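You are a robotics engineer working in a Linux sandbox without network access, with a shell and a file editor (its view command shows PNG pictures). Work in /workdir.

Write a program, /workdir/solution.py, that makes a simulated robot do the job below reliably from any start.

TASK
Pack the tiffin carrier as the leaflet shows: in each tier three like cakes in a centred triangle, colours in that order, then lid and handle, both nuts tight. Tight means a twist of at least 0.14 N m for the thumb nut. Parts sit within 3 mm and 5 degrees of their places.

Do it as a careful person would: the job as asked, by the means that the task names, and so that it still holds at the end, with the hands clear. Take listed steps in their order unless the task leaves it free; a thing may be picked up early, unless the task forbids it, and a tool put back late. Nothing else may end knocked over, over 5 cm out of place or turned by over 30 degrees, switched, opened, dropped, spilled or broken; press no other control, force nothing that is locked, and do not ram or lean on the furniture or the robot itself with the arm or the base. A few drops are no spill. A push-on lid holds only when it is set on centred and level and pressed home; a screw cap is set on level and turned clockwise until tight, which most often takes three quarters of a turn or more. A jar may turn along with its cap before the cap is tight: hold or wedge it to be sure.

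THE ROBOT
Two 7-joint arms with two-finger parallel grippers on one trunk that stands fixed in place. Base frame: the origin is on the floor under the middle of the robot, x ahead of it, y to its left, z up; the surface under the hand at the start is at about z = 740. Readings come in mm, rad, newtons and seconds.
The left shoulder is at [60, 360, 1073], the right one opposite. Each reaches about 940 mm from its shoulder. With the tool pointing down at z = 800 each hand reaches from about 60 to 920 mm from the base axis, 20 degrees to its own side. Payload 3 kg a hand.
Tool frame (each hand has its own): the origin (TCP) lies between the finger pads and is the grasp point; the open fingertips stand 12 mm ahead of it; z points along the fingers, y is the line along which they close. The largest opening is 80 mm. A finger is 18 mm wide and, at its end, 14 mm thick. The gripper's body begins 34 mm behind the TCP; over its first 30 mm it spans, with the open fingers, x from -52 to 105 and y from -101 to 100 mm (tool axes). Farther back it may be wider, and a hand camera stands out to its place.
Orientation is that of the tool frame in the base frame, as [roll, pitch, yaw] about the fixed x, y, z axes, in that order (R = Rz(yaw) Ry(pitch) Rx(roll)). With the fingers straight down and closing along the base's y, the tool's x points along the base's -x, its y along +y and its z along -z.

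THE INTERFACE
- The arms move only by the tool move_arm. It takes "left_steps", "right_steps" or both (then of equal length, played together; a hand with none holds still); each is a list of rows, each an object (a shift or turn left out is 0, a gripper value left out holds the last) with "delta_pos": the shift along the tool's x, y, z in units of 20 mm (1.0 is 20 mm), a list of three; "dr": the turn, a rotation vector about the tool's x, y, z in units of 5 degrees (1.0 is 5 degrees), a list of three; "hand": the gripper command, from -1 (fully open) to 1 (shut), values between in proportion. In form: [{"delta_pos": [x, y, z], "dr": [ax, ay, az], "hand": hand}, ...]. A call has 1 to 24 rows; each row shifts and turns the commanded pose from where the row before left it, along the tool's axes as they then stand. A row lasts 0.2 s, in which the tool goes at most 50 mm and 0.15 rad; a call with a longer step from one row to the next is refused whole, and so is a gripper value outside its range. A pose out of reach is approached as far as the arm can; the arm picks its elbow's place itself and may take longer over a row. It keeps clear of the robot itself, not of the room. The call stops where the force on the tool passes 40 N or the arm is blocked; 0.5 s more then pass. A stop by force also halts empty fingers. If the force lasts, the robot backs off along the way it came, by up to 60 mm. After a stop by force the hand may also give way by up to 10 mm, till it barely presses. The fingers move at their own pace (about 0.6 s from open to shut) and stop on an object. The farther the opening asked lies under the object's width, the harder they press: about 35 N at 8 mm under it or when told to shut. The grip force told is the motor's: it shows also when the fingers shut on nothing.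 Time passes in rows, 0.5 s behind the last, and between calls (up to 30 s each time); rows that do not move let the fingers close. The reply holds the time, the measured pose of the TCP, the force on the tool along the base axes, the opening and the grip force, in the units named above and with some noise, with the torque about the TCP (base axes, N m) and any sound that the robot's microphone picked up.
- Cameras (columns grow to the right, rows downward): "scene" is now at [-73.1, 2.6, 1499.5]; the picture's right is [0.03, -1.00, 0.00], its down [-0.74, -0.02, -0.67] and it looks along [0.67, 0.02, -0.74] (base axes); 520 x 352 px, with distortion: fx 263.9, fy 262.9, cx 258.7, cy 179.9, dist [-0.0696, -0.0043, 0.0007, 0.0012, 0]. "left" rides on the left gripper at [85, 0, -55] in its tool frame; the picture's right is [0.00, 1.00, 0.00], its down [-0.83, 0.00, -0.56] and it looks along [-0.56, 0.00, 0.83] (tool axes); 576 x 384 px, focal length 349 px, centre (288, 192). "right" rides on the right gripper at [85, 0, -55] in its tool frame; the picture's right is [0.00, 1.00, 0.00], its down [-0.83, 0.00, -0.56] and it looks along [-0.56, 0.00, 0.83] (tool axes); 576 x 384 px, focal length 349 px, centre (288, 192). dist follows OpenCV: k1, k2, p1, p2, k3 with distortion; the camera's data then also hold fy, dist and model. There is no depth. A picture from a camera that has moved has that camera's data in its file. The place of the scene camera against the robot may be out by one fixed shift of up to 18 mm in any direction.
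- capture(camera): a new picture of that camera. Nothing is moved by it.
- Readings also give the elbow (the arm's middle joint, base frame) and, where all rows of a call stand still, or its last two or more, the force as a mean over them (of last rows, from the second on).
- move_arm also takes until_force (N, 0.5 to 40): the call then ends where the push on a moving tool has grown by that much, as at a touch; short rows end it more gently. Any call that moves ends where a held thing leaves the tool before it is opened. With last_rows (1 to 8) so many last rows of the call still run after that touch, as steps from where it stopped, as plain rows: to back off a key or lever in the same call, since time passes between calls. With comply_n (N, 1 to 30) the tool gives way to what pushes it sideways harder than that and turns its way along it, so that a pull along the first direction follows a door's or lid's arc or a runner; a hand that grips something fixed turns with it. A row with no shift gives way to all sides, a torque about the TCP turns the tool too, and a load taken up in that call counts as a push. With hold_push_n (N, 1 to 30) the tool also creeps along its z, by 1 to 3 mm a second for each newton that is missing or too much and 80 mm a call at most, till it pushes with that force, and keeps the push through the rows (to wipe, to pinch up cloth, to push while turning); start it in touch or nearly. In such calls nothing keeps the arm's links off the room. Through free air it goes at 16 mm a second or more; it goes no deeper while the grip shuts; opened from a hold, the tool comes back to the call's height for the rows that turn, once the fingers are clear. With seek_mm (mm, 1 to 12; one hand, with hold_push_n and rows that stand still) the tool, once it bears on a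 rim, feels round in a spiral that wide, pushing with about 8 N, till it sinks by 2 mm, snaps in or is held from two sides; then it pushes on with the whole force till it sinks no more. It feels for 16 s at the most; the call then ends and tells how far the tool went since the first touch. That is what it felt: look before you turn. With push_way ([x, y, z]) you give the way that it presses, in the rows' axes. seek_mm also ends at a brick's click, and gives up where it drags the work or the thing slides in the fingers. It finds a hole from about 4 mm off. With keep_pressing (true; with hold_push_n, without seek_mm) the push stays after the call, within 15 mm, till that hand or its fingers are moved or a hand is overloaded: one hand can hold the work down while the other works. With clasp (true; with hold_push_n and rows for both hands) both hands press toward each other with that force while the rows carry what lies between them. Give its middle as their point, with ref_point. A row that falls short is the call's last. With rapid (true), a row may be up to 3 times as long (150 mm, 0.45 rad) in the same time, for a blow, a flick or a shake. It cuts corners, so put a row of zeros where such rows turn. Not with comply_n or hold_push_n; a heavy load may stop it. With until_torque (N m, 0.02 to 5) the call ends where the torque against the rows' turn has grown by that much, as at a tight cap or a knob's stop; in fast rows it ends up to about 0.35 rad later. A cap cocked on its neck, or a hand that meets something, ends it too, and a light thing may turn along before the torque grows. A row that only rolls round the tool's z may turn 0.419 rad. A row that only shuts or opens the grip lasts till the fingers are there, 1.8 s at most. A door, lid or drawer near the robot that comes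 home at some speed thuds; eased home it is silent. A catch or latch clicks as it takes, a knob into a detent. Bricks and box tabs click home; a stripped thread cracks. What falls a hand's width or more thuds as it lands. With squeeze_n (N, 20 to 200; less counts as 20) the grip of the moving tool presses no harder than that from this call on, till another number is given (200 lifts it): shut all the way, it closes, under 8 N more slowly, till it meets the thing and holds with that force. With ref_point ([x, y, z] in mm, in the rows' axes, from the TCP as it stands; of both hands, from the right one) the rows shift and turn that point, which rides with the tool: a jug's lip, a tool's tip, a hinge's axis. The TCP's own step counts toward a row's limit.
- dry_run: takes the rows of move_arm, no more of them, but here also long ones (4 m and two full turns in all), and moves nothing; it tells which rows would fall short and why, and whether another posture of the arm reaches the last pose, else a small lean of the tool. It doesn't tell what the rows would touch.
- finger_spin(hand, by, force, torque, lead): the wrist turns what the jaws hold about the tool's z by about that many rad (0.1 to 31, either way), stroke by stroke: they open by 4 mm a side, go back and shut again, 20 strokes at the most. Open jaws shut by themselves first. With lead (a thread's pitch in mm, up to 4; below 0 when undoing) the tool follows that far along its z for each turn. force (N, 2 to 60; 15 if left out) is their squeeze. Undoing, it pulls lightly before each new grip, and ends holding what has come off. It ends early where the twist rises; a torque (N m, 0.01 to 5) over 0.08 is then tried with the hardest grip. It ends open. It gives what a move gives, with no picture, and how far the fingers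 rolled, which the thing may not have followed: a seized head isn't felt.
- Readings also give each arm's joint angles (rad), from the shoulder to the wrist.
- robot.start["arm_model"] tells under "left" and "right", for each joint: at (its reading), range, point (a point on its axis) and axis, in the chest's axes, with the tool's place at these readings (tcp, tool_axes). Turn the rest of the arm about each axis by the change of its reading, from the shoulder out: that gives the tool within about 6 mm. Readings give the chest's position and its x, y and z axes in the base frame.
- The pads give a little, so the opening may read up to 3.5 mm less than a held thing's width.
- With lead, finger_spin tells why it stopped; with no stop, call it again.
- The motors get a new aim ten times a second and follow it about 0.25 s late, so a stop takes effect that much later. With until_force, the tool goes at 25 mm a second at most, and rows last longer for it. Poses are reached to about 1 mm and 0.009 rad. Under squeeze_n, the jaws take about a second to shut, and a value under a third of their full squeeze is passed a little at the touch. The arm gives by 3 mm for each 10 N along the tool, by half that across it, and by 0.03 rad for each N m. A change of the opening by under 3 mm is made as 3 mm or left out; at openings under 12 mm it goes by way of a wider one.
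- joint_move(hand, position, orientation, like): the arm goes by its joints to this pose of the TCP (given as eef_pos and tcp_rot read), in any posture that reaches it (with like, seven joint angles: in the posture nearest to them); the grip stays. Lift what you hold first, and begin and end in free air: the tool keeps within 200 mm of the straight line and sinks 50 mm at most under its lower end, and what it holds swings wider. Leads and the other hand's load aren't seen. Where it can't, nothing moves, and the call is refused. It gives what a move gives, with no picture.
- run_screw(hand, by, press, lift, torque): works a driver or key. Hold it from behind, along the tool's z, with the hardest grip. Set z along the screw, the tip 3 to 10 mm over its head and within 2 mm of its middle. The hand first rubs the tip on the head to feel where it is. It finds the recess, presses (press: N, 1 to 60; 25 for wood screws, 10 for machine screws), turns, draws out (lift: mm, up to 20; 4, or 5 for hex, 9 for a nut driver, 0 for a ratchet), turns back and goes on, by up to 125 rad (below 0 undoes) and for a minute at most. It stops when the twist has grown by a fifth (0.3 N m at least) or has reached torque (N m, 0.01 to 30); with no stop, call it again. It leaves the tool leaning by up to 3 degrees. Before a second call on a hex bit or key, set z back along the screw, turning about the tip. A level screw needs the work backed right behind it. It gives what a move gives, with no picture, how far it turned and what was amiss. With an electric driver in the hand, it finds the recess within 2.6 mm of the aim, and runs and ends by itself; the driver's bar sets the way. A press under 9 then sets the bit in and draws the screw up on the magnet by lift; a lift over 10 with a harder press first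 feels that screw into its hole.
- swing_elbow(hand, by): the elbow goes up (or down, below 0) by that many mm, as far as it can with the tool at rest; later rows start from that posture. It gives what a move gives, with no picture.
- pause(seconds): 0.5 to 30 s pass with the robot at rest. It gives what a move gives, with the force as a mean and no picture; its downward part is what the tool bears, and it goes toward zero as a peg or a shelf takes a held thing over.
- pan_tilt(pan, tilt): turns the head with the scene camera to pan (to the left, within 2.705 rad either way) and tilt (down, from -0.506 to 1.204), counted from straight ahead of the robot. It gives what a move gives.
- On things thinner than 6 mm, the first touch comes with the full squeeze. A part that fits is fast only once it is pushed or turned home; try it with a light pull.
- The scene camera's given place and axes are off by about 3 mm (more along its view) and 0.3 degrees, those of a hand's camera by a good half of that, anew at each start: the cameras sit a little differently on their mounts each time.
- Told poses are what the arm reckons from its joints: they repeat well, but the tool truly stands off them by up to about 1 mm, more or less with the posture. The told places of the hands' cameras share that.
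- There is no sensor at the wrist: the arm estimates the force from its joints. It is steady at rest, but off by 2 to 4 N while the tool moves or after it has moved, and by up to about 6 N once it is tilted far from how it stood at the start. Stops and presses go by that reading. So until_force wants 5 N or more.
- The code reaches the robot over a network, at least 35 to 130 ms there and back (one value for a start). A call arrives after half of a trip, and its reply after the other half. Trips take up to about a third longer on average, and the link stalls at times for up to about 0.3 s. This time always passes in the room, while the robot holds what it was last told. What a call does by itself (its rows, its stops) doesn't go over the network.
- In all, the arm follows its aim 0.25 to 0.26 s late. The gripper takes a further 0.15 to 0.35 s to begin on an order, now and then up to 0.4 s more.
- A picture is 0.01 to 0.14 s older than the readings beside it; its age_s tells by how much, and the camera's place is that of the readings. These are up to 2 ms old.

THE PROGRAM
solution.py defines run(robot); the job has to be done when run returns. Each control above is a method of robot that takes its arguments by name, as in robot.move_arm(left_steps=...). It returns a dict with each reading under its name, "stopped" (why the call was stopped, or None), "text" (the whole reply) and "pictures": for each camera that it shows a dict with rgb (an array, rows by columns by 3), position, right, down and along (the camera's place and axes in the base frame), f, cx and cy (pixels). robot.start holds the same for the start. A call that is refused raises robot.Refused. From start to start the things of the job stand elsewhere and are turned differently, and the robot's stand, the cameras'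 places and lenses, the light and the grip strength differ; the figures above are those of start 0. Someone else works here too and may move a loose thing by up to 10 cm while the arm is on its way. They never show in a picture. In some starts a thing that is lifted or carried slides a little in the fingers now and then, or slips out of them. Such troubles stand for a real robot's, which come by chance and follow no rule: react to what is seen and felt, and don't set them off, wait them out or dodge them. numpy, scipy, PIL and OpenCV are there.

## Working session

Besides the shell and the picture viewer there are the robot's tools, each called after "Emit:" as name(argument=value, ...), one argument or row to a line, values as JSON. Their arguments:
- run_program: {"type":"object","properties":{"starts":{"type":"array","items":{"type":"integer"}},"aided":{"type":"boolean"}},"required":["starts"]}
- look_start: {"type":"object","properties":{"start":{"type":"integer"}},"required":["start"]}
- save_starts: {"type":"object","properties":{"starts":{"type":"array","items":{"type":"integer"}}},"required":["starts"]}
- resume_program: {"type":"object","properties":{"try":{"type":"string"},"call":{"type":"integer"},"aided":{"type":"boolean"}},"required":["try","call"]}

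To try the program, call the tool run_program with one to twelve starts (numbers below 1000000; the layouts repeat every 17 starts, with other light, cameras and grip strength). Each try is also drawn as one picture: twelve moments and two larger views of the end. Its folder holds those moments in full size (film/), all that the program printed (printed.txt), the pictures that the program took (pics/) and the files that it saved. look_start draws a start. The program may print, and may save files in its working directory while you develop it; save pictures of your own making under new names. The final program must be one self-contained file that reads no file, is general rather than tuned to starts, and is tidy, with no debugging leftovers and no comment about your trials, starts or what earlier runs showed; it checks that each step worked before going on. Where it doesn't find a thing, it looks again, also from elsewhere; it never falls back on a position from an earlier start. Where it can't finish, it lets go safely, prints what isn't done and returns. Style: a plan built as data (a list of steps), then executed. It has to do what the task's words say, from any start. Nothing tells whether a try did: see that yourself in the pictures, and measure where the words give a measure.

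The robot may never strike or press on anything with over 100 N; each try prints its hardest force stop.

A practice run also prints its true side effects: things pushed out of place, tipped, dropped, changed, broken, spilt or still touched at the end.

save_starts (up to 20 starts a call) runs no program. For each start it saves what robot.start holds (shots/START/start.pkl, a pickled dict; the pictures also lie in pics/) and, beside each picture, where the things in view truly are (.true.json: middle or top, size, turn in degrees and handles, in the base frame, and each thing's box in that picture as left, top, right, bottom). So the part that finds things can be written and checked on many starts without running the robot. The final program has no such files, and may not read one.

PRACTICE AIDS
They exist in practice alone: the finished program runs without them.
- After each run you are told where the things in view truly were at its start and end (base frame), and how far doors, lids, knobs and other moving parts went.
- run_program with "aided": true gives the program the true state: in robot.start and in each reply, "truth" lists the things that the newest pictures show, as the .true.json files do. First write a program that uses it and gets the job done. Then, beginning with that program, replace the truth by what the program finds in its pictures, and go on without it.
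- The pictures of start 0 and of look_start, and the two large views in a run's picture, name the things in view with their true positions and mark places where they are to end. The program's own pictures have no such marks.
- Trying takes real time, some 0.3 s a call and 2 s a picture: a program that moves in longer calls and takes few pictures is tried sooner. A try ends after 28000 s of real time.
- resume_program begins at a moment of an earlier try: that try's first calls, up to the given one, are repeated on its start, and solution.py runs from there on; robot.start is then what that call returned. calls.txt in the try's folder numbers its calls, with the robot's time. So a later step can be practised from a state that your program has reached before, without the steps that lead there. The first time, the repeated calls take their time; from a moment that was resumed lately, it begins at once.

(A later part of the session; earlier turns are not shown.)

```bash
cd /workdir && cat dev/p5_room.py
```

```text
# ---------------------------------------------------------------- knowing the room

# How far a thing may be off in a fit: sideways, in height, in tilt and in yaw.
STANDING, CAKE_FREE = (5, 0.5, 0.1, 5), (5, 2, 0.1, 1)
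SURVEY = {'left': (450, 170), 'right': (-360, -80)}


def refine(thing, views, screens):
    """Fits a thing that is known to within a few mm; returns whether the views bear it out."""
    views = [view for view in views if view.shows(thing.skin[::20]).mean() > 0.3]
    views = sorted(views, key=lambda view: norm(view.eye - thing.place))[:3]
    if not views:
        return False
    search(thing, views[:1], screens, side=6)
    turned_any_way = thing.kind.period and len(thing.kind.yaws) == 1
    trials = [Thing(thing.kind, thing.pose @ pose(yaw=turn)) for turn in ((0, 60, 120) if turned_any_way else (0,))]
    for trial in trials:
        if thing.kind.period:
            search(trial, views, screens, yaw=32 if turned_any_way else 4)
            search(trial, views[:1], screens, side=2, yaw=4)
        fit({trial: STANDING}, views, screens, view_spread=1.0 if len(views) > 1 else 0.1)
    best = max(trials, key=lambda trial: trial.support)
    thing.pose, thing.support, thing.seen = best.pose, best.support, best.seen
    return thing.confirmed


def sighting(thing, view, screens, side=5.0):
    """A copy of the thing, fitted to one view."""
    found = Thing(thing.kind, thing.pose)
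    search(found, [view], screens, side=side, yaw=2 * bool(thing.kind.period))
    fit({found: STANDING}, [view], screens)
    return found


class Room:
    """The things on the table as last seen, and the moves and looks that keep clear of them."""

    def __init__(self, robot):
        readings = dict(robot.start)
        self.arms = [Arm(robot, side, readings) for side in ('left', 'right')]
        self.things, self.packed, self.table_top = [], [], None

    def one(self, kind):
        for thing in self.things:
            if thing.kind is kind:
                return thing
        raise Trouble(f'the {kind.name} has not been found')

    def loose(self, kind):
        return [thing for thing in self.things if thing.kind is kind and thing not in self.packed]

    def packed_of(self, kind):
        return [thing for thing in self.packed if thing.kind is kind]

    def others(self, *ignored):
        return [thing for thing in self.things if thing not in ignored]

    def cloud(self, *ignored):
        return np.vstack([thing.skin for thing in self.others(*ignored)] + [np.empty((0, 3))])

    def inside_table(self, place):
        """How far the place lies from the table's edge."""
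        return cv2.pointPolygonTest(self.table_top, (float(place[0]), float(place[1])), True)

    def off_tray(self, place):
        """How far the place lies outside the tray's edge."""
        trays = [thing for thing in self.things if thing.kind is TRAY]
        column = [box(*((-half, half) for half in TRAY.shape[0].half[:2]), (-1000, 1000))]
        return min((distance_to(column, carried(inverse(tray.pose), place)) for tray in trays), default=np.inf)

    def on_tray_edge(self, thing):
        """Whether a cake may stand askew, partly on the tray and partly on the table."""
        return thing.kind in CAKES and -4 < self.off_tray(thing.place) < 22 and thing.place[2] < TABLE + 12

    def ground(self, thing):
        """Sets the height of a cake or a loose part to that of what it stands on."""
        if thing in self.packed and thing.kind not in CAKES:
            return
        level = TABLE + TRAY_TOP * np.clip((22 - self.off_tray(thing.place)) / 26, 0, 1) * (thing.kind in (*CAKES, NUT))
        for tier in self.packed:
            if tier.kind in TIERS and thing.kind in CAKES and level_distance(tier.place, thing.place) < 60:
                level = tier.place[2] + TIER_FLOOR
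        thing.pose[2, 3] = level

    @staticmethod
    def clearance(arm, tool, gap, cloud, enough=25.0):
        """The least distance from the hand and forearm to the points, counted up to `enough`."""
        near = carried(inverse(tool), cloud)
        (x, y, z), beyond = np.abs(near.T) - enough, near[:, 2] - enough
        by_fingers = (x < 11) & (y < gap / 2 + 27) & (beyond < 12)
        by_body = (x < 110) & (y < 110) & (beyond < -34)
        near = near[(by_fingers | by_body) & (z < 260)]
        least = distance_to(hand_shape(gap), near).min(initial=enough) if len(near) else enough
        return min(least, arm.forearm_clearance(tool, cloud))

    def travel(self, arm, target):
        """Up, across and down to the target, no higher than it takes to clear everything."""
        cloud = self.cloud(arm.load)

        def free(tool):
            if arm.load:
                near = carried(inverse(tool @ arm.hold), cloud)
                near = near[norm(near) < arm.load.kind.radius + 60]
                if distance_to(arm.load.kind.shape, near).min(initial=np.inf) < 12:
                    return False
            return self.clearance(arm, tool, arm.gap, cloud) > 15

        lowest = min(arm.place[2], target[2, 3])
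        if level_distance(arm.place, place_of(target)) > 40:
            hanging = arm.place[2] - arm.load.skin[:, 2].min() if arm.load else 12
            lowest = max(lowest, TABLE + TIER_RIM + 10 + hanging)
        for height in np.arange(lowest, max(lowest, 1080) + 1, 15):
            start, end = (arm.within_reach(raised(tool, max(0, height - tool[2, 3]))) for tool in (arm.pose, target))
            if all(free(tool) for tool in [end, start, *arm.path(start, end, 25)]):
                break
        corners = [start, end, target]
        way = arm.path(start, end, 25)
        if min(arm.ease(tool) for tool in way) < min(3, arm.ease(start), arm.ease(end)):
            corners[1:1] = [arm.within_reach(tool, 25) for tool in way[len(way) // 4::len(way) // 4 + 1]]
        for corner in corners:
            if norm(twist_between(arm.pose, corner) * (1, 1, 1, 100, 100, 100)) > 2.5:
                arm.move(corner, stride=25 if arm.load else 40)

    def park(self, arm):
        rest = tool_pose((450, 520 * arm.sign, 1110))
        if norm(arm.place - place_of(rest)) > 20:
            self.travel(arm, rest)

    def make_way_for(self, arm):
        self.park(next(other for other in self.arms if other is not arm))

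    def nearest_arm(self, place):
        return min(self.arms, key=lambda arm: norm(place - arm.shoulder))

    def look_at(self, arm, target, distance, aside=0.0, lean=-10.0):
        """A view of the target from about that distance and direction, counted from the arm's own side."""
        cloud = self.cloud(arm.load)
        changes = itertools.product((0, 40, 80, 140), span(90, 15), span(40, 8))
        for farther, turn, tip in sorted(changes, key=lambda c: 0.4 * c[0] + 0.5 * abs(c[1]) + abs(c[2])):
            tool = viewing_pose(target, distance + farther, arm.bearing_to(target) + aside + turn, lean + tip)
            if abs(lean + tip) < 36 and arm.ease(tool) > 18 and tool[2, 3] > TABLE + 70:
                if self.clearance(arm, tool, 80, cloud) > 20:
                    self.make_way_for(arm)
                    self.travel(arm, tool)
                    if arm.gap < 70 and not arm.load:
                        arm.set_gap(80)
                    return arm.look()
        raise Trouble(f'the {arm.side} hand has no place to look from')

    def recognise(self, kind, chart, known, level=TABLE):
        """Yields the things of a kind that the chart shows apart from the known ones."""
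        for thing in itertools.islice(chart.find(kind, level), STOCK[kind] + 3):
            if not kind.edges:
                yield thing
                continue
            behind_leaflet = thing.place[0] > max((other.place[0] + 60 for other in known if other.kind is LEAFLET), default=np.inf)
            taken = any(other.distance(thing.place + 8 * UP) < 4 for other in known if other.kind is not TRAY)
            if not behind_leaflet and not taken and self.inside_table(thing.place) > -20:
                if level == TABLE:
                    self.ground(thing)
                if refine(thing, chart.views, known):
                    yield thing

    def survey(self, shift=(0, 0, 0)):
        """Looks over the whole table and notes all the things that are not packed yet."""
        views = []
        for arm in self.arms:
            self.make_way_for(arm)
            arm.set_gap(80)
            outer, inner = SURVEY[arm.side]
            for x, y, lean in ((470, outer, -18), (700, outer, -8), (680, inner, -8), (470, inner, -18)):
                self.travel(arm, tool_pose(vec(x, y, 1105) + shift, 0, lean))
                views.append(arm.look())
        self.read_survey(views)

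    def read_survey(self, views):
        chart = Chart(views, (260, -800), (1200, 840))
        bare = cv2.erode(np.uint8(chart.layer('table', TABLE) > 0.5), np.ones((5, 5)))
        contour = max(cv2.findContours(bare, cv2.RETR_EXTERNAL, cv2.CHAIN_APPROX_SIMPLE)[0], key=cv2.contourArea)
        self.table_top = np.float32(chart.low + chart.CELL * cv2.convexHull(contour))
        self.things = list(self.packed)
        for kind, count in STOCK.items():
            wanted = count - len(self.packed_of(kind))
            for thing in itertools.islice(self.recognise(kind, chart, self.things), wanted):
                self.things.append(thing)

    def missing(self):
        return [kind.name for kind, count in STOCK.items() if sum(thing.kind is kind for thing in self.things) < count]

    def locate(self, arm, thing):
        """Finds a loose thing anew, near where it was last seen; returns the view that shows it."""
        close = 190 + 1.2 * thing.kind.radius
        level = thing.place[2] if thing in self.packed else TABLE
        for distance, aside, lean in ((close, 30, -26), (380, 0, -10), (380, -70, -10)):
            view = self.look_at(arm, thing.place + 10 * UP, distance, aside * arm.sign, lean)
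            chart = Chart([view], thing.place - 230, thing.place + 230)
            found = list(self.recognise(thing.kind, chart, self.others(thing), level))
            if found:
                thing.pose = min(found, key=lambda other: norm(other.place - thing.place)).pose
                return view
        raise Trouble(f'the {thing.kind.name} is not where it was')

    def find_moved(self, view, *ignored):
        """Looks for the loose things that this view should show plainly and does not; returns them."""
        moved = [thing for thing in self.others(*self.packed, *ignored) if thing.kind.edges
                 and view.shows(thing.skin[::10], self.others(thing)).mean() > 0.85
                 and not sighting(thing, view, self.others(thing), side=7).confirmed]
        for thing in moved:
            LOG('moved?', self.arms[0], thing)  # DEV
            self.locate(self.nearest_arm(thing.place), thing)
        return moved
```

```bash
cd /workdir && cat dev/p6_hands.py
```

```text
# ---------------------------------------------------------------- taking and setting down

class Grip(namedtuple('Grip', 'opened shut held released fine rough play')):
    """How a kind of thing is gripped.

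    The openings: to come down with, to ask for, the least and most to expect, and to let go with.
    The grasps, as tool poses in the thing's own frame: fine ones to pack it, rough ones only to fetch it.
    The play: how far the thing may slide and turn in the fingers, along and about the tool's axes.
    """

    @property
    def grasps(self):
        return self.fine + self.rough


Stance = namedtuple('Stance', 'cost tool')
Transfer = namedtuple('Transfer', 'cost arm tool gap goal')
Clearing = namedtuple('Clearing', 'cost aim blockers')
FAR_LEANS = (14, 24, -14, -24, -35, -46)
EASY_REACH, ROD_REACH, NUT_GRIP = 740.0, 770.0, 15.5


def from_above(height, leans, heading=0.0):
    return [tool_pose((height + min(2.5, 0.1 * abs(lean))) * UP - 0.1 * lean * toward(heading), heading, lean) for lean in leans]


def by_the_wall(radius, height, angles, leans):
    return [tool_pose(radius * toward(side * angle) + (height + 0.1 * abs(lean)) * UP, side * (angle + 90), lean)
            for angle in angles for side in (-1, 1) for lean in leans]


def cake_grip(height):
    off_centre = [shifted(tool, (x, 0, 0)) for x in (-3, 3) for tool in from_above(height, [0])]
    fine, rough = from_above(height, (0, 7, -7)) + off_centre, from_above(height - 1.5, FAR_LEANS)
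    return Grip(52, 34, (29, 37), 41, fine, rough, (0, 0, 9, 0, 0, 0))


GRIPS = {
    FRAME: Grip(24, 0, (1.2, 7), 24, by_the_wall(63, 21, (45, 70, 90, 110, 135), [0]),
                by_the_wall(63, 21, (45, 70, 90, 110, 135), (14, -14)), None),
    **dict.fromkeys(TIERS, Grip(26, 0, (1.2, 7), 16, by_the_wall(62.5, 37, [63], [0]),
                                by_the_wall(62.5, 37, (45, 81, 99, 135), (0, 14, -14)), (6, 1, 8, 0, 12, 5))),
    LID: Grip(56, 0, (29, 38), 52, from_above(28.5, [0]), from_above(28.5, FAR_LEANS), (6, 0.5, 8, 0, 12, 0)),
    HANDLE: Grip(80, 0, (69, 77), 80, from_above(27, (0, 14, -14), 90), from_above(27, FAR_LEANS, 90), (6, 0.5, 14, 0, 15, 0)),
    NUT: Grip(44, 0, (21, 29), 33, from_above(NUT_GRIP, [0]), from_above(NUT_GRIP, FAR_LEANS), (6, 0.5, 6, 0, 12, 0)),
    ANG_KU: cake_grip(19), PANDAN: cake_grip(22), APAM: cake_grip(22),
}


def cheapest(choices):
    return min(choices, key=lambda choice: choice.cost, default=None)


class Hands(Room):
    """Chooses arms and grasps, takes things and stands them on the table."""

    def __init__(self, robot):
        super().__init__(robot)
        self.chance, self.restlessness = np.random.default_rng(1), 0.0
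        self.site, self.refusals = Thing(CARRIER, pose()), Counter()

    def whim(self):
        """A small random cost after a setback, so that the same choice is not made over and over."""
        return self.chance.uniform(0, self.restlessness)

    @staticmethod
    def reachable(arm, kind, where, grasp):
        """Yields the tool poses for a grasp, over the turns that leave a thing at `where` looking the same."""
        headroom = carried(where @ grasp, HAND_CORNERS)[:, 2].min() - TABLE
        awkward = tilt_of(grasp) / 4 + 2 * max(0, 14 - headroom) + 2 * norm(grasp[:2, 3]) * (kind in CAKES)
        for turn in range(0, 360, kind.period or 10) if headroom > 4 else ():
            tool = where @ pose(yaw=turn) @ grasp
            ease = min(arm.ease(tool), arm.ease(raised(tool, 60)))
            if ease > 1:
                stretch = max(0, 30 - ease) / 2 + 3 * max(0, 6 - ease)
                yield Stance(awkward + stretch + abs(arm.wrist_turn(tool)) / 30 + max(0, -arm.sign * tool[1, 3]) / 50, tool)

    def approaches(self, thing):
        """All the arms and tool poses that could grip the thing if nothing stood around it."""
        return [(arm, stance.tool) for grasp in GRIPS[thing.kind].grasps for arm in self.arms
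                for stance in self.reachable(arm, thing.kind, thing.pose, grasp)]

    def movable(self, *ignored):
        return [thing for thing in self.others(*self.packed, *ignored) if thing.kind in GRIPS and thing.kind is not FRAME]

    def stance(self, arm, kind, where, grasp, gap, cloud):
        """The best tool pose for a grasp that keeps clear of the points, or None."""
        choices = [Stance(cost + self.whim(), tool) for cost, tool in self.reachable(arm, kind, where, grasp)]
        cloud = np.vstack([cloud, carried(where, kind.skin[kind.skin[:, 2] > TIER_RIM + 10])])
        cloud = cloud[(level_distance(cloud, place_of(where)) < 300) | (cloud[:, 2] > TABLE + 30)]
        clear = []
        for cost, tool in sorted(choices, key=lambda choice: choice.cost):
            if not clear or cost < cheapest(clear).cost:
                room = self.clearance(arm, tool, gap, cloud, enough=12)
                if room > 1.0:
                    clear.append(Stance(cost + 2 * (12 - room), tool))
        return cheapest(clear)

    def picks(self, thing, where, grasps, *gone):
        """Yields the ways to grip a thing that stands at `where`, with the fingers less wide if need be."""
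        grip, cloud = GRIPS[thing.kind], self.cloud(thing, *gone)
        for arm, grasp in itertools.product(self.arms, grasps):
            for penalty, gap in ((0, grip.opened), (30, grip.released)):
                pick = self.stance(arm, thing.kind, where, grasp, gap, cloud)
                if pick:
                    yield Transfer(pick.cost + penalty, arm, pick.tool, gap, None)
                    break

    def transfer(self, thing, where, goals, grasps, avoid=()):
        """The best way from `where` to the first of the goals that the thing can be taken to, or None."""
        picks = sorted(self.picks(thing, where, grasps), key=lambda pick: pick.cost)
        picks = [pick for arm in self.arms for pick in [pick for pick in picks if pick.arm is arm][:8]]
        cloud = np.vstack([self.cloud(thing), *avoid])
        for goal in goals if picks else ():
            ways = []
            for pick in picks:
                grasp = inverse(where) @ pick.tool
                put = self.stance(pick.arm, thing.kind, goal, grasp, GRIPS[thing.kind].released, cloud)
                if put:
                    ways.append(pick._replace(cost=pick.cost + put.cost, goal=put.tool @ inverse(grasp)))
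            if ways:
                return cheapest(ways)
        return None

    def free_spots(self, thing, arms):
        """Yields poses on the bare table within reach of these arms, roomy and near ones first."""
        grid = np.array([(x, y, TABLE) for x in range(360, 860, 20) for y in range(-700, 701, 20)])
        reach = np.max([level_distance(grid, arm.shoulder) for arm in arms], 0)
        taken = cKDTree(np.vstack([self.cloud(thing), self.site.skin])[:, :2])
        inside = np.array([self.inside_table(spot) for spot in grid]) - min(thing.kind.radius, 65)
        strain = np.maximum(0, 220 - level_distance(grid, self.site.place)) + np.maximum(0, reach - EASY_REACH + 40)
        foot, spots = np.unique((thing.kind.skin * (1, 1, 0) / 12).round() * 12, axis=0), []
        for turn in (0, 45, 90, 135) if thing.kind.period else (0,):
            yaw = yaw_of(thing.pose) + turn
            covered = grid[:, None] + carried(pose(yaw=yaw), foot)
            room = np.minimum(taken.query(covered[..., :2], distance_upper_bound=70)[0].min(1), inside)
            cost = level_distance(grid, thing.place) + 3 * strain - 6 * np.minimum(room, 70)
            spots += [(cost[k], grid[k], yaw) for k in np.flatnonzero((room > 16) & (reach < EASY_REACH + 60))]
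        tried = []
        for _, place, yaw in sorted(spots, key=lambda spot: spot[0]):
            if all(norm(place - other) > 35 or yaw != turned for other, turned in tried):
                tried.append((place, yaw))
                yield pose(place, yaw)

    def hover(self, way, thing, earlier_view):
        """Measures the thing once more from just above it; returns whether it is still there."""
        arm, screens = way.arm, self.others(thing)
        self.make_way_for(arm)
        self.travel(arm, raised(way.tool, 50))
        arm.set_gap(way.gap)
        view = arm.look()
        found = sighting(thing, view, screens)
        LOG('under', arm, thing, found)  # DEV
        if not found.confirmed:
            return False
        if thing.kind in CAKES and level_distance(found.place, thing.place) < 5:
            fit({found: CAKE_FREE}, [view, earlier_view], screens, view_spread=0.15)
        elif norm(found.place - thing.place) < 3:
            fit({found: STANDING}, [view, earlier_view], screens, view_spread=0.3)
        thing.pose = found.pose
        self.ground(thing)
        return True

    def take(self, thing, plan):
        """Finds the thing and grips it by the way that plan() gives; returns that way, or None if there is none."""
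        way = plan()
        for looked_before in range(5):
            arm, known = way.arm if way else self.nearest_arm(thing.place), thing.place
            view = self.locate(arm, thing)
            if self.find_moved(view, thing) or not looked_before or norm(thing.place - known) > 6:
                way = plan()
            else:
                way = way._replace(tool=shifted(way.tool, thing.place - known))
            if not way:
                return None
            grasp = inverse(thing.pose) @ way.tool
            if way.arm is arm and self.hover(way, thing, view):
                self.close_on(arm, thing, thing.pose @ grasp)
                LOG('taken', arm, thing, way.cost)  # DEV
                return way
        raise Trouble(f'the {thing.kind.name} is not under the hand')

    def close_on(self, arm, thing, tool):
        arm.settle(raised(tool, 28), within=1.0)
        if arm.press(tool, 8):
            raise Trouble(f'the fingers met something above the {thing.kind.name}')
        arm.settle(tool, within=0.8)
        if thing.kind is FRAME:
            # Its rim is so low that the inner finger has to rest on the floor of the dish.
            arm.press(raised(tool, -6), 6, stride=1.5)
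        (arm.pinch if thing.kind in CAKES else arm.set_gap)(GRIPS[thing.kind].shut)
        arm.take_up(thing)
        if thing.kind in CAKES:
            arm.hold[1, 3] = 0
        self.check_grip(arm)

    @staticmethod
    def has_load(arm):
        """Whether the load is still in the hand; a cake may press so faintly that only a picture tells."""
        least, most = GRIPS[arm.load.kind].held
        if not least < arm.gap < most:
            return False
        return arm.holding or arm.load.kind in CAKES and sighting(arm.load, arm.look(), (), side=3).confirmed

    def check_grip(self, arm):
        if not self.has_load(arm):
            raise Trouble(f'the {arm.load.kind.name} is not in the hand')

    def lift(self, arm):
        arm.move(raised(arm.pose, 25), stride=10)
        self.check_grip(arm)

    def lower(self, arm, goal):
        """Lowers the load until it rests at the goal; cakes are too soft to be set down by touch."""
        tool = goal @ inverse(arm.hold)
        if arm.load.kind in CAKES:
            arm.settle(raised(tool, 6))
            arm.settle(tool)
            return
        if not arm.press(raised(tool, 8), 10, stride=5):
            arm.settle(raised(tool, 8))
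            arm.press(raised(tool, -8), 6, stride=1.5)

    @staticmethod
    def let_go(arm):
        released, arm.load = GRIPS[arm.load.kind].released, None
        arm.set_gap(released)
        arm.move(raised(arm.pose, 45), stride=12)

    def clear_way(self, thing, lanes):
        """If other loose things keep the hands from the thing, sets the fewest of them aside.

        `lanes` holds, for each thing that waits its turn, a measure of how well points keep out of the way to it.
        """
        near = self.movable(thing, *lanes)
        fixed, best = self.cloud(thing, *near), Clearing(np.inf, None, [])
        for arm, tool in self.approaches(thing):
            lane = functools.partial(self.clearance, arm, tool, GRIPS[thing.kind].opened)
            if best.cost and lane(fixed) > 3:
                blockers = [other for other in near if lane(other.skin) < 4]
                cost = sum(other.kind.radius + 100 * self.refusals[other.kind] + 10 * self.whim() for other in blockers)
                best = cheapest([best, Clearing(cost and cost + 5 * max(0, 12 - arm.ease(tool)), lane, blockers)])
        for other in sorted(best.blockers, key=lambda other: other.place[0]):
            if best.aim(other.skin) < 4:
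                self.set_aside(other, {**lanes, thing: best.aim})

    def set_aside(self, thing, lanes, suits=None):
        """Stands the thing on a free spot that suits the purpose, where the carrier will not hem it in."""
        def suitable(spot):
            clear = all(lane(carried(spot, thing.kind.skin)) > 12 for lane in lanes.values())
            return clear and (not suits or suits(spot))

        def spots():
            pickers = {pick.arm for pick in self.picks(thing, thing.pose, grasps)}
            for arms in [[arm] for arm in self.arms if arm in pickers] + [self.arms]:
                yield from itertools.islice(filter(suitable, self.free_spots(thing, arms)), 40)

        def plan():
            return self.transfer(thing, thing.pose, spots(), grasps, [self.site.skin])

        self.clear_way(thing, lanes)
        grasps = GRIPS[thing.kind].grasps
        way = plan()
        if way:
            self.find_moved(self.look_at(way.arm, place_of(way.goal), 380))
        way = self.take(thing, plan)
        if not way:
            self.refusals[thing.kind] += 1
            raise Trouble(f'there is no way to fetch the {thing.kind.name}')
        self.lift(way.arm)
        self.stand(way.arm, way.goal)

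    def stand(self, arm, goal):
        self.travel(arm, raised(goal @ inverse(arm.hold), 25))
        self.check_grip(arm)
        self.lower(arm, goal)
        self.let_go(arm)

    def free_hand(self, arm):
        """Stands whatever the hand still carries on the table, and takes the hand out of the way."""
        load = arm.load
        if load and load.place[2] > TABLE + TRAY_TOP + 2 and (arm.holding or self.has_load(arm)):
            arm.move(raised(arm.pose, 15), stride=5)
            spots = (self.stance(arm, load.kind, spot, inverse(arm.hold), GRIPS[load.kind].released, self.cloud(load))
                     for spot in self.free_spots(load, [arm]))
            spot = next(filter(None, spots), None)
            if spot:
                self.stand(arm, spot.tool @ arm.hold)
        arm.load = None
        if arm.holding or load and load.kind in CAKES:
            arm.set_gap(arm.gap + 9)
        self.park(arm)

    def withdraw(self):
        for arm in sorted(self.arms, key=lambda arm: arm.place[2]):
            self.free_hand(arm)

    def calibrate(self, arm):
        """Finds how the camera truly sits on the hand, by viewing the frame from several sides."""
        frame = self.one(FRAME)
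        views = [self.look_at(arm, frame.place + 60 * UP, 270, aside * arm.sign, lean)
                 for aside, lean in ((80, -12), (0, 15), (0, -25), (-90, -12), (-175, -12))]
        sightings = [sighting(frame, view, self.others(frame), side=10) for view in views]
        correction = fit({frame: STANDING}, views, self.others(frame), view_spread=0.3, mount_spread=2,
                         drifts=[frame.place - seen.place for seen in sightings])
        if frame.support < 0.75:
            raise Trouble('the views of the frame do not agree')
        arm.mount = arm.mount + correction


# ---------------------------------------------------------------- making room for the carrier

RODS = FRAME.skin[FRAME.skin[:, 2] > DISH_RIM + 1]
FRAME_OUTLINE = np.vstack([circle(65, 0, 36), *(circle(14, 0, 8, (x, 0)) for x in HOLES)])


def effort(start, end):
    """How far the frame's rim travels from one pose to another."""
    return norm(twist_between(start, end) * (1, 1, 0, 0, 0, 90))


def slide_poses(start, end):
    twist = twist_between(start, end)
    return [nudged(start, share * twist) for share in np.linspace(0, 1, int(effort(start, end) / 20) + 2)]


def track_of(start, end):
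    """Points on the table that the frame passes over."""
    return np.vstack([carried(where, FRAME_OUTLINE) for where in slide_poses(start, end)])[:, :2]


class Site(Hands):
    """Slides the frame, which is too heavy to be carried by its rim, to where the hands can work on it."""

    def within_grasp(self, thing):
        """A search for a lane by which a hand gets at the thing past given points, other loose things apart."""
        gap, fixed = GRIPS[thing.kind].opened, self.cloud(self.one(FRAME), *self.movable())
        lanes = [functools.partial(self.clearance, arm, tool, gap) for arm, tool in self.approaches(thing)]

        def lane_past(points):
            found = next((lane for lane in lanes if lane(points) > 8 and lane(fixed) > 3), None)
            lanes.sort(key=lambda lane: lane is not found)
            return found
        return lane_past

    def strain_at(self, site):
        """How much the arms would have to stretch for a carrier at this site."""
        centre, *rods = carried(site, [(x, 0, 0) for x in (0, *HOLES)])
        near, far = sorted(level_distance(centre, arm.shoulder) for arm in self.arms)
        rod = max(min(level_distance(rod, arm.shoulder) for arm in self.arms) for rod in rods)
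        return 8 * max(0, far - EASY_REACH) + 15 * max(0, rod - ROD_REACH, near - EASY_REACH)

    def slide_grip(self, goal, *gone):
        """The best grip that slides the frame all the way to the goal, once some things are gone; or None."""
        frame = self.one(FRAME)
        cloud, poses = self.cloud(frame, *gone), slide_poses(frame.pose, goal)
        picks = self.picks(frame, frame.pose, GRIPS[FRAME].grasps, *gone)
        for pick in sorted(picks, key=lambda pick: pick.cost + tilt_of(pick.tool)):
            arm, grasp = pick.arm, inverse(frame.pose) @ pick.tool
            turns = [arm.wrist_turn(where @ grasp) for where in poses]
            if np.abs(np.diff(turns)).max() < 90 and all(arm.ease(where @ grasp) > 5 for where in poses):
                if all(self.clearance(arm, where @ grasp, pick.gap, np.vstack([cloud, carried(where, RODS)])) > 3 for where in poses):
                    return pick
        return None

    def plan_slide(self, lanes_past, strain, drawback):
        """The best goal for the frame and the things on its track; strain(goal) and drawback(goal, those things) add to the cost."""
        frame, best = self.one(FRAME), Clearing(np.inf, self.one(FRAME).pose, [])
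        feet = {thing: cKDTree(thing.skin[:, :2]) for thing in self.others(frame)}
        yielding = {thing for thing, lane_past in lanes_past.items() if lane_past(frame.skin)}
        margins = {thing: min(foot.query(track_of(frame.pose, frame.pose))[0].min() - 1, 30 if thing in yielding else 14)
                   for thing, foot in feet.items()}
        goals = [shifted(frame.pose, (x, y, 0)) @ pose(yaw=turn)
                 for x in range(-300, 61, 20) for y in range(-360, 361, 20) for turn in (0, -45, 45, -90, 90)]
        efforts = np.array([effort(frame.pose, goal) for goal in goals])
        costs = efforts / 2 + 60 * (efforts > 1) + [strain(goal) + 10 * self.whim() for goal in goals]
        for cost, goal in sorted(zip(costs, goals), key=lambda choice: choice[0]):
            if cost >= best.cost:
                break
            track = track_of(frame.pose, goal)
            blockers = [thing for thing, foot in feet.items() if foot.query(track, distance_upper_bound=30)[0].min() < margins[thing]]
            cost += sum(100 + 300 * self.refusals[thing.kind] for thing in blockers)
            if cost < best.cost and set(blockers) <= yielding and self.inside_table(place_of(goal)) > 100:
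                cost += drawback(goal, blockers)
                if cost < best.cost and (effort(frame.pose, goal) < 1 or self.slide_grip(goal, *blockers)):
                    best = Clearing(cost, goal, blockers)
        return best

    def slide_frame(self, slide, lanes):
        frame, start = self.one(FRAME), self.one(FRAME).pose
        if effort(start, slide.aim) < 1:
            return
        track = cKDTree(track_of(start, slide.aim))

        def off_track(points):
            return track.query(points[:, :2])[0].min() - 30

        for thing in sorted(slide.blockers, key=lambda thing: thing.place[0]):
            if off_track(thing.skin) < 0:
                self.set_aside(thing, {**lanes, frame: off_track})
        way = self.take(frame, lambda: self.slide_grip(slide.aim) if effort(start, frame.pose) < 10 else None)
        if not way or min(off_track(thing.skin) for thing in self.others(frame)) < -28:
            raise Trouble('the frame cannot be slid as planned')
        for where in slide_poses(frame.pose, slide.aim):
            way.arm.move(raised(where, 0.5) @ inverse(way.arm.hold), stride=8)
        self.let_go(way.arm)
        self.locate(way.arm, frame)

    def make_room(self):
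        """Chooses the carrier's site and slides the frame there, having fetched what the carrier would hem in."""
        frame = self.one(FRAME)

        def hemmed_in(site, gone):
            carrier = carried(site, CARRIER.skin)
            return [thing for thing, lane_past in lanes_past.items()
                    if thing not in gone and not lane_past(carrier) and lane_past(carrier[:0])]

        def burden(site, gone):
            return sum(100 if lanes_past[thing](frame.skin) else 400 for thing in hemmed_in(site, gone))

        for rounds_left in range(6, -1, -1):
            lanes_past = {thing: self.within_grasp(thing) for thing in self.movable()}
            slide = self.plan_slide(lanes_past, self.strain_at, burden)
            self.site = Thing(CARRIER, slide.aim)
            thing = min(hemmed_in(slide.aim, slide.blockers), key=lambda thing: not lanes_past[thing](frame.skin), default=None)
            if not thing or not rounds_left:
                break
            lane_past = lanes_past[thing]
            siding = self.plan_slide(lanes_past, lambda _: 0, lambda goal, _: 0 if lane_past(carried(goal, RODS)) else np.inf)
            lane = lane_past(carried(siding.aim, RODS))
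            self.slide_frame(siding, {thing: lane})
            self.set_aside(thing, {})
        self.slide_frame(slide, {})
```

```bash
cd /workdir && cat dev/p7_pack.py dev/p8_plan.py
```

```text
# ---------------------------------------------------------------- packing

# How far a thing may be off in a fit: a part of the carrier, one just set down, one in the hand.
NUDGED, JUST_SET, CAKE_SET = (1.5, 0.4, 0.1, 0.5), (3, 2, 1, 2), (3, 0.02, 0.1, 1)
IN_HAND, CAKE_IN_HAND = (2, 2, 1.5, 3), (0.02, 3, 0.1, 1)
THREADING_TRIES = [(0, 0, 0), (0, 0, 0), (1.3, 0, 0), (-1.3, 0, 0), (0, 1.3, 0), (0, -1.3, 0)]
STROKE, TIGHT, TIGHT_ENOUGH = 114.0, 0.2, 0.16


def levelled(matrix):
    return pose(place_of(matrix), yaw_of(matrix))


class Packer(Site):
    """Builds the carrier up, one part at a time."""

    def __init__(self, robot):
        super().__init__(robot)
        self.retaken = set()

    def find_parts(self):
        for shift in ((0, 0, 0), (-40, 60, -30), (30, -70, 10)):
            self.survey(vec(*shift))
            if self.packed:
                self.find_carrier()
            if not self.missing():
                return
        raise Trouble('not found: ' + ', '.join(self.missing()))

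    def ready_frame(self):
        self.make_room()
        frame = self.one(FRAME)
        for arm in self.arms:
            if not arm.mount.any():
                self.calibrate(arm)
        if toward(yaw_of(frame.pose) + 90)[0] < 0:
            frame.pose = frame.pose @ pose(yaw=180)
        self.packed, self.site = [frame], Thing(CARRIER, frame.pose)

    def find_carrier(self):
        """Finds the carrier anew, and any cake that has fallen into its top tier."""
        top = self.carrier()[-1]
        arm = self.nearest_arm(top.place)
        views = [self.look_at(arm, top.place + 30 * UP, 300, aside * arm.sign, -25) for aside in (10, -80)]
        chart = Chart(views, top.place - 200, top.place + 200)
        found = next(self.recognise(top.kind, chart, self.others(*self.packed), top.place[2]), None)
        if found:
            self.follow(top, found.pose)
        for kind in CAKES if top.kind in TIERS else ():
            for cake in self.recognise(kind, chart, self.things, top.place[2] + TIER_FLOOR):
                if kind.name in self.missing() and level_distance(cake.place, top.place) < 50:
                    self.things.append(cake)
                    self.packed.append(cake)
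        self.inspect(arm)

    def recover(self):
        """Frees both hands and takes stock afresh; an empty frame may have to be drawn near again."""
        self.restlessness = 3.0
        self.withdraw()
        unfilled = len(self.packed) == 1
        if unfilled:
            self.packed = []
        self.find_parts()
        if unfilled:
            self.ready_frame()

    def carrier(self):
        """The parts by which the carrier's place is told: the frame, and the topmost big part on it."""
        parts = [thing for thing in self.packed if thing.kind in (*TIERS, LID, HANDLE)]
        return [self.one(FRAME)] + sorted(parts, key=lambda part: part.place[2])[-1:]

    def follow(self, part, where, but=()):
        """Shifts and turns the packed things over the table so that this part comes to `where`."""
        turn = wrap(yaw_of(where) - yaw_of(part.pose), 180) if part.kind.period else 0
        change = pose(place_of(where) * (1, 1, 0), turn) @ pose(-part.place * (1, 1, 0))
        for thing in self.packed:
            if thing not in but:
                thing.pose = change @ thing.pose

    def fit_carrier(self, views, fresh=()):
        """Measures the carrier anew, together with fresh parts that have just been set on it."""
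        parts = [part for part in self.carrier() if part not in fresh]
        frame, top, trial = parts[0], parts[-1], Thing(parts[-1].kind, parts[-1].pose)
        search(trial, views[:1], self.others(top), side=7)
        if norm(trial.place - top.place) > 1.2:
            self.follow(top, trial.pose)
        if top.kind is HANDLE and len(views) > 1:
            fit({top: JUST_SET}, views, self.others(top), view_spread=0.2)
            self.follow(frame, top.pose, but=self.others(frame))
            search(frame, views, self.others(frame), side=1.5, yaw=1)
        for thing in fresh:
            if thing.kind in CAKES:
                self.ground(thing)
            search(thing, views[:1], self.others(thing), side=6)
        freedom = {**dict.fromkeys(parts, NUDGED), **{thing: CAKE_SET if thing.kind in CAKES else JUST_SET for thing in fresh}}
        before = Thing(top.kind, top.pose)
        fit(freedom, views, self.others(*freedom), view_spread=0.2)
        self.follow(before, top.pose, but=freedom)
        LOG('carrier', self.arms[0], *freedom)  # DEV
        if not top.confirmed:
            raise Trouble('the carrier is not where it was')

    def inspect(self, arm, fresh=()):
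        top = self.carrier()[-1].place * (1, 1, 0.5) + (TABLE + ROD_TOP) / 2 * UP
        self.fit_carrier([self.look_at(arm, top, 230, aside * arm.sign, -22) for aside in (10, -80)], fresh)

    def sight_load(self, arm):
        """Measures how the load sits in the fingers; returns the view and how far the load had tipped."""
        self.check_grip(arm)
        view, load = arm.look(), arm.load
        kept, slid = Thing(load.kind, load.pose), Thing(load.kind, load.pose)
        search_in_hand(slid, view, GRIPS[load.kind].play)
        for trial in (kept, slid):
            fit({trial: CAKE_IN_HAND if load.kind in CAKES else IN_HAND}, [view])
        best = slid if slid.seen > 1.15 * kept.seen else kept
        LOG('sight', arm, load, kept, slid)  # DEV
        if not best.confirmed:
            raise Trouble(f'the {load.kind.name} cannot be made out in the hand')
        tipped = math.degrees(norm(twist_between(load.pose, best.pose)[3:]))
        load.pose = best.pose
        arm.take_up(load)
        return view, tipped

    def thread(self, arm, over_seat):
        """Gets the load's holes over the tips of the rods, taking aim anew and a little aside after each miss."""
        load = arm.load
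        meeting = ROD_TOP - (EAR_UNDER if load.kind in TIERS else 0)

        def sunk():
            return arm.place[2] < over_seat(meeting - 2)[2, 3]

        for aside in THREADING_TRIES:
            aside = carried(pose(yaw=heading_of(arm.pose)), aside)
            arm.settle(shifted(over_seat(meeting + 7), aside), within=0.45)
            LOG('aligned', arm, twist_between(arm.pose, over_seat(meeting + 7)) * [1, 1, 1, 57, 57, 57])  # DEV
            caught = arm.press(shifted(over_seat(meeting - 7), aside), 6 if load.kind is NUT else 8, stride=2)
            level = self.sight_load(arm)[1] < 2.5
            LOG('engaged', arm, caught, load)  # DEV
            if level and load.kind is not NUT and not caught:
                return
            if level and load.kind is NUT and caught:
                if not sunk():
                    # A turn under a light push lets the nut find the thread, which then holds it.
                    turned = arm.pose @ pose(yaw=math.copysign(40, arm.wrist_turn(arm.pose)))
                    arm.play(arm.rows(turned, stride=16) + [{}], hold_push_n=6)
                    LOG('twisted', arm, load)  # DEV
                if sunk():
                    return
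            arm.move(over_seat(meeting + 18), stride=8)
            self.fit_carrier([self.sight_load(arm)[0]])
        raise Trouble(f'the {load.kind.name} does not go onto the rods')

    def put(self, arm, base, seat):
        """Brings the load over its seat, aligns it by sight and lowers it there."""
        load, frame = arm.load, self.one(FRAME)

        def over_seat(height):
            goal = levelled(base.pose) @ seat
            return raised(goal, frame.place[2] + height - goal[2, 3]) @ inverse(arm.hold)

        self.travel(arm, over_seat(ROD_TOP + 18))
        self.fit_carrier([self.sight_load(arm)[0]])
        if load.kind.period or load.kind is NUT:
            self.thread(arm, over_seat)
        else:
            arm.settle(over_seat(ROD_TOP + 4), within=0.8)
            arm.move(over_seat(base.place[2] - frame.place[2] + TIER_RIM + 12), stride=15)
            self.fit_carrier([self.sight_load(arm)[0]])
        if load.kind is not NUT:
            self.lower(arm, levelled(base.pose) @ seat)
        LOG('seated', arm, carried(inverse(base.pose), load.place))  # DEV
        self.let_go(arm)
        load.pose = levelled(base.pose) @ pose(place_of(seat))
        self.packed.append(load)

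    def bring(self, things, base, seats):
        """Takes the handiest of these things to the handiest of these seats; returns the arm that did it."""
        kind = things[0].kind

        def way_from(where, thing, seat):
            return self.transfer(thing, where, [levelled(base.pose) @ pose(seat)], GRIPS[kind].fine)

        def direct_way(thing, seat):
            return None if self.on_tray_edge(thing) else way_from(thing.pose, thing, seat)

        thing, seat = min(itertools.product(things, seats), key=lambda pair: getattr(direct_way(*pair), 'cost', np.inf))
        for _ in range(4):
            way = direct_way(thing, seat)
            if way and (kind.period or kind is NUT):
                self.inspect(way.arm)
            way = way and self.take(thing, lambda: direct_way(thing, seat))
            if way:
                self.packed = [other for other in self.packed if other is not thing]
                self.lift(way.arm)
                self.put(way.arm, base, pose(seat, yaw_of(way.goal) - yaw_of(base.pose)))
                return way.arm
            if thing in self.packed:
                break
            LOG('staging', self.arms[0], thing)  # DEV
            self.clear_way(thing, {})
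            if not direct_way(thing, seat):
                self.set_aside(thing, {}, suits=lambda spot: way_from(spot, thing, seat))
        raise Trouble(f'no arm can pack the {kind.name}')

    def fill(self, kind, base_kind, seats):
        """Brings things of a kind to their seats on the base until each seat is seen to be filled."""
        base = self.one(base_kind)

        def sits(thing, seat):
            miss = carried(inverse(levelled(base.pose)), thing.place) - seat
            tolerance = 2.7 if thing in self.retaken else 2.2
            return thing.confirmed and norm(miss[:2]) < tolerance and abs(miss[2]) < 2.5 and tilt_of(thing.pose) < 3

        placed = self.packed_of(kind)
        if placed:
            self.inspect(self.nearest_arm(base.place), placed)
        for _ in range(len(seats) + 5):
            strays = [thing for thing in placed if not any(sits(thing, seat) for seat in seats)]
            empty = [seat for seat in seats if not any(sits(thing, seat) for thing in placed)]
            LOG('fill', self.arms[0], kind.name, [np.round(carried(inverse(levelled(base.pose)), t.place), 1).tolist() for t in placed], len(strays))  # DEV
            if not empty:
                return
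            if strays:
                empty = [min(empty, key=lambda seat: norm(carried(base.pose, seat) - strays[0].place))]
                self.retaken.add(strays[0])
            arm = self.bring(strays[:1] or self.loose(kind), base, empty)
            placed = self.packed_of(kind)
            self.inspect(arm, placed)
        raise Trouble(f'a {kind.name} does not stay in its place')

    def sight_nut(self, arm, nut, tool):
        """Measures a nut, and the carrier that may have turned along with it; returns its height over the handle."""
        views, handle, known = [], self.one(HANDLE), nut.place
        for turn in (STROKE, 0):
            self.travel(arm, raised(tool @ pose(yaw=turn), 45))
            views.append(arm.look())
        search(nut, views, side=7)
        turned = Thing(HANDLE, shifted(handle.pose, nut.place - known))
        search(turned, views, [nut], yaw=30, pivot=nut.place)
        search(turned, views, [nut], side=2, yaw=1)
        fit({nut: (3, 5, 1, 1), turned: JUST_SET}, views, view_spread=0.2)
        LOG('nut', arm, nut, turned)  # DEV
        if not nut.confirmed:
            self.packed.remove(nut)
        if not (nut.confirmed and turned.confirmed):
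            raise Trouble('the thumb nut is not seen on its rod')
        self.follow(handle, turned.pose, but=[nut])
        return nut.place[2] - turned.place[2] - BAR_TOP

    def screw_down(self, arm, nut, grasp, turns):
        """Turns a nut stroke by stroke until it stalls twice running; after so many turns it must be down."""
        start, turned, stalls = nut.pose, 0.0, 0
        while stalls < 2:
            if turned > turns + 2:
                raise Trouble('the thumb nut does not grow tight')
            arm.move(grasp())
            reply = arm.call('finger_spin', hand=arm.side, by=math.radians(STROKE), lead=THREAD_PITCH,
                             torque=TIGHT if turned < turns + 0.5 else TIGHT_ENOUGH)
            LOG('stroke', arm, reply['fingers rolled'], reply['stopped'])  # DEV
            if reply['stopped'] and 'twist' not in reply['stopped']:
                raise Trouble(f'the thumb nut cannot be turned: {reply["stopped"]}')
            stalls = stalls + 1 if reply['stopped'] else 0
            turned += reply['fingers rolled'] / math.tau
            nut.pose = raised(start, -THREAD_PITCH * min(turned, turns - 1))

    def fasten(self, x):
        """Sets a nut on the rod at x and turns it tight, in strokes that keep the fingers off the handle."""
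        frame = self.one(FRAME)

        def nut_on_rod():
            rod = carried(frame.pose, (x, 0, 0))
            return next((nut for nut in self.packed_of(NUT) if level_distance(nut.place, rod) < 20), None)

        def stroke_start(heading):
            return tool_pose(nut.place + NUT_GRIP * UP, heading + STROKE / 2)

        if not nut_on_rod():
            self.bring(self.loose(NUT), frame, [vec(x, 0, NUT_START)])
        nut = nut_on_rod()
        arm, heading = max(itertools.product(self.arms, (yaw_of(frame.pose), yaw_of(frame.pose) + 180)),
                           key=lambda way: min(way[0].ease(stroke_start(way[1] - turn)) for turn in (0, STROKE / 2, STROKE)))
        grasp = functools.partial(stroke_start, heading)
        self.make_way_for(arm)
        arm.set_gap(GRIPS[NUT].opened)
        height = self.sight_nut(arm, nut, grasp())
        arm.settle(raised(grasp(), 15), within=0.8)
        if arm.press(grasp(), 8):
            raise Trouble('the fingers met something above the thumb nut')
        arm.settle(grasp())
        self.screw_down(arm, nut, grasp, height / THREAD_PITCH)
        arm.move(raised(arm.pose, 45), stride=12)
        if self.sight_nut(arm, nut, grasp()) > 2.5:
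            raise Trouble('the thumb nut is not down on the handle')


# ---------------------------------------------------------------- the plan

Step = namedtuple('Step', 'name action arguments', defaults=[()])
TRIANGLE = [26 * toward(angle) + TIER_FLOOR * UP for angle in (90, 210, 330)]
TRIES = 8

PLAN = [
    Step('find the parts', Packer.find_parts),
    Step('stand the frame within reach', Packer.ready_frame),
    Step('green tier onto the rods', Packer.fill, (GREEN_TIER, FRAME, [DISH_FLOOR * UP])),
    Step('three red cakes', Packer.fill, (ANG_KU, GREEN_TIER, TRIANGLE)),
    Step('pink tier onto the rods', Packer.fill, (PINK_TIER, FRAME, [(DISH_FLOOR + TIER_PITCH) * UP])),
    Step('three green cakes', Packer.fill, (PANDAN, PINK_TIER, TRIANGLE)),
    Step('cream tier onto the rods', Packer.fill, (CREAM_TIER, FRAME, [(DISH_FLOOR + 2 * TIER_PITCH) * UP])),
    Step('three yellow cakes', Packer.fill, (APAM, CREAM_TIER, TRIANGLE)),
    Step('lid', Packer.fill, (LID, CREAM_TIER, [TIER_PITCH * UP])),
    Step('handle', Packer.fill, (HANDLE, FRAME, [HANDLE_SEAT * UP])),
    Step('first thumb nut', Packer.fasten, (HOLES[0],)),
    Step('second thumb nut', Packer.fasten, (HOLES[1],)),
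]
LAST_STEP = Step('hands clear', Packer.withdraw)


def carry_out(packer, step):
    """Does a step, taking stock afresh after each setback; returns whether it got done."""
    TAG[0] = step.name  # DEV
    for setbacks in range(TRIES):
        try:
            if setbacks:
                packer.recover()
            step.action(packer, *step.arguments)
            return True
        except Trouble as trouble:
            print(f'{step.name}: {trouble}')
            note('TROUBLE', packer.arms[0].readings['time'], trouble)  # DEV
    return False


def run(robot):
    packer = Packer(robot)
    ROOM.append(packer)  # DEV
    undone = list(itertools.dropwhile(functools.partial(carry_out, packer), PLAN))
    if not carry_out(packer, LAST_STEP):
        undone.append(LAST_STEP)
    print('Not done: ' + ', '.join(step.name for step in undone) if undone else 'The carrier is packed.')
```

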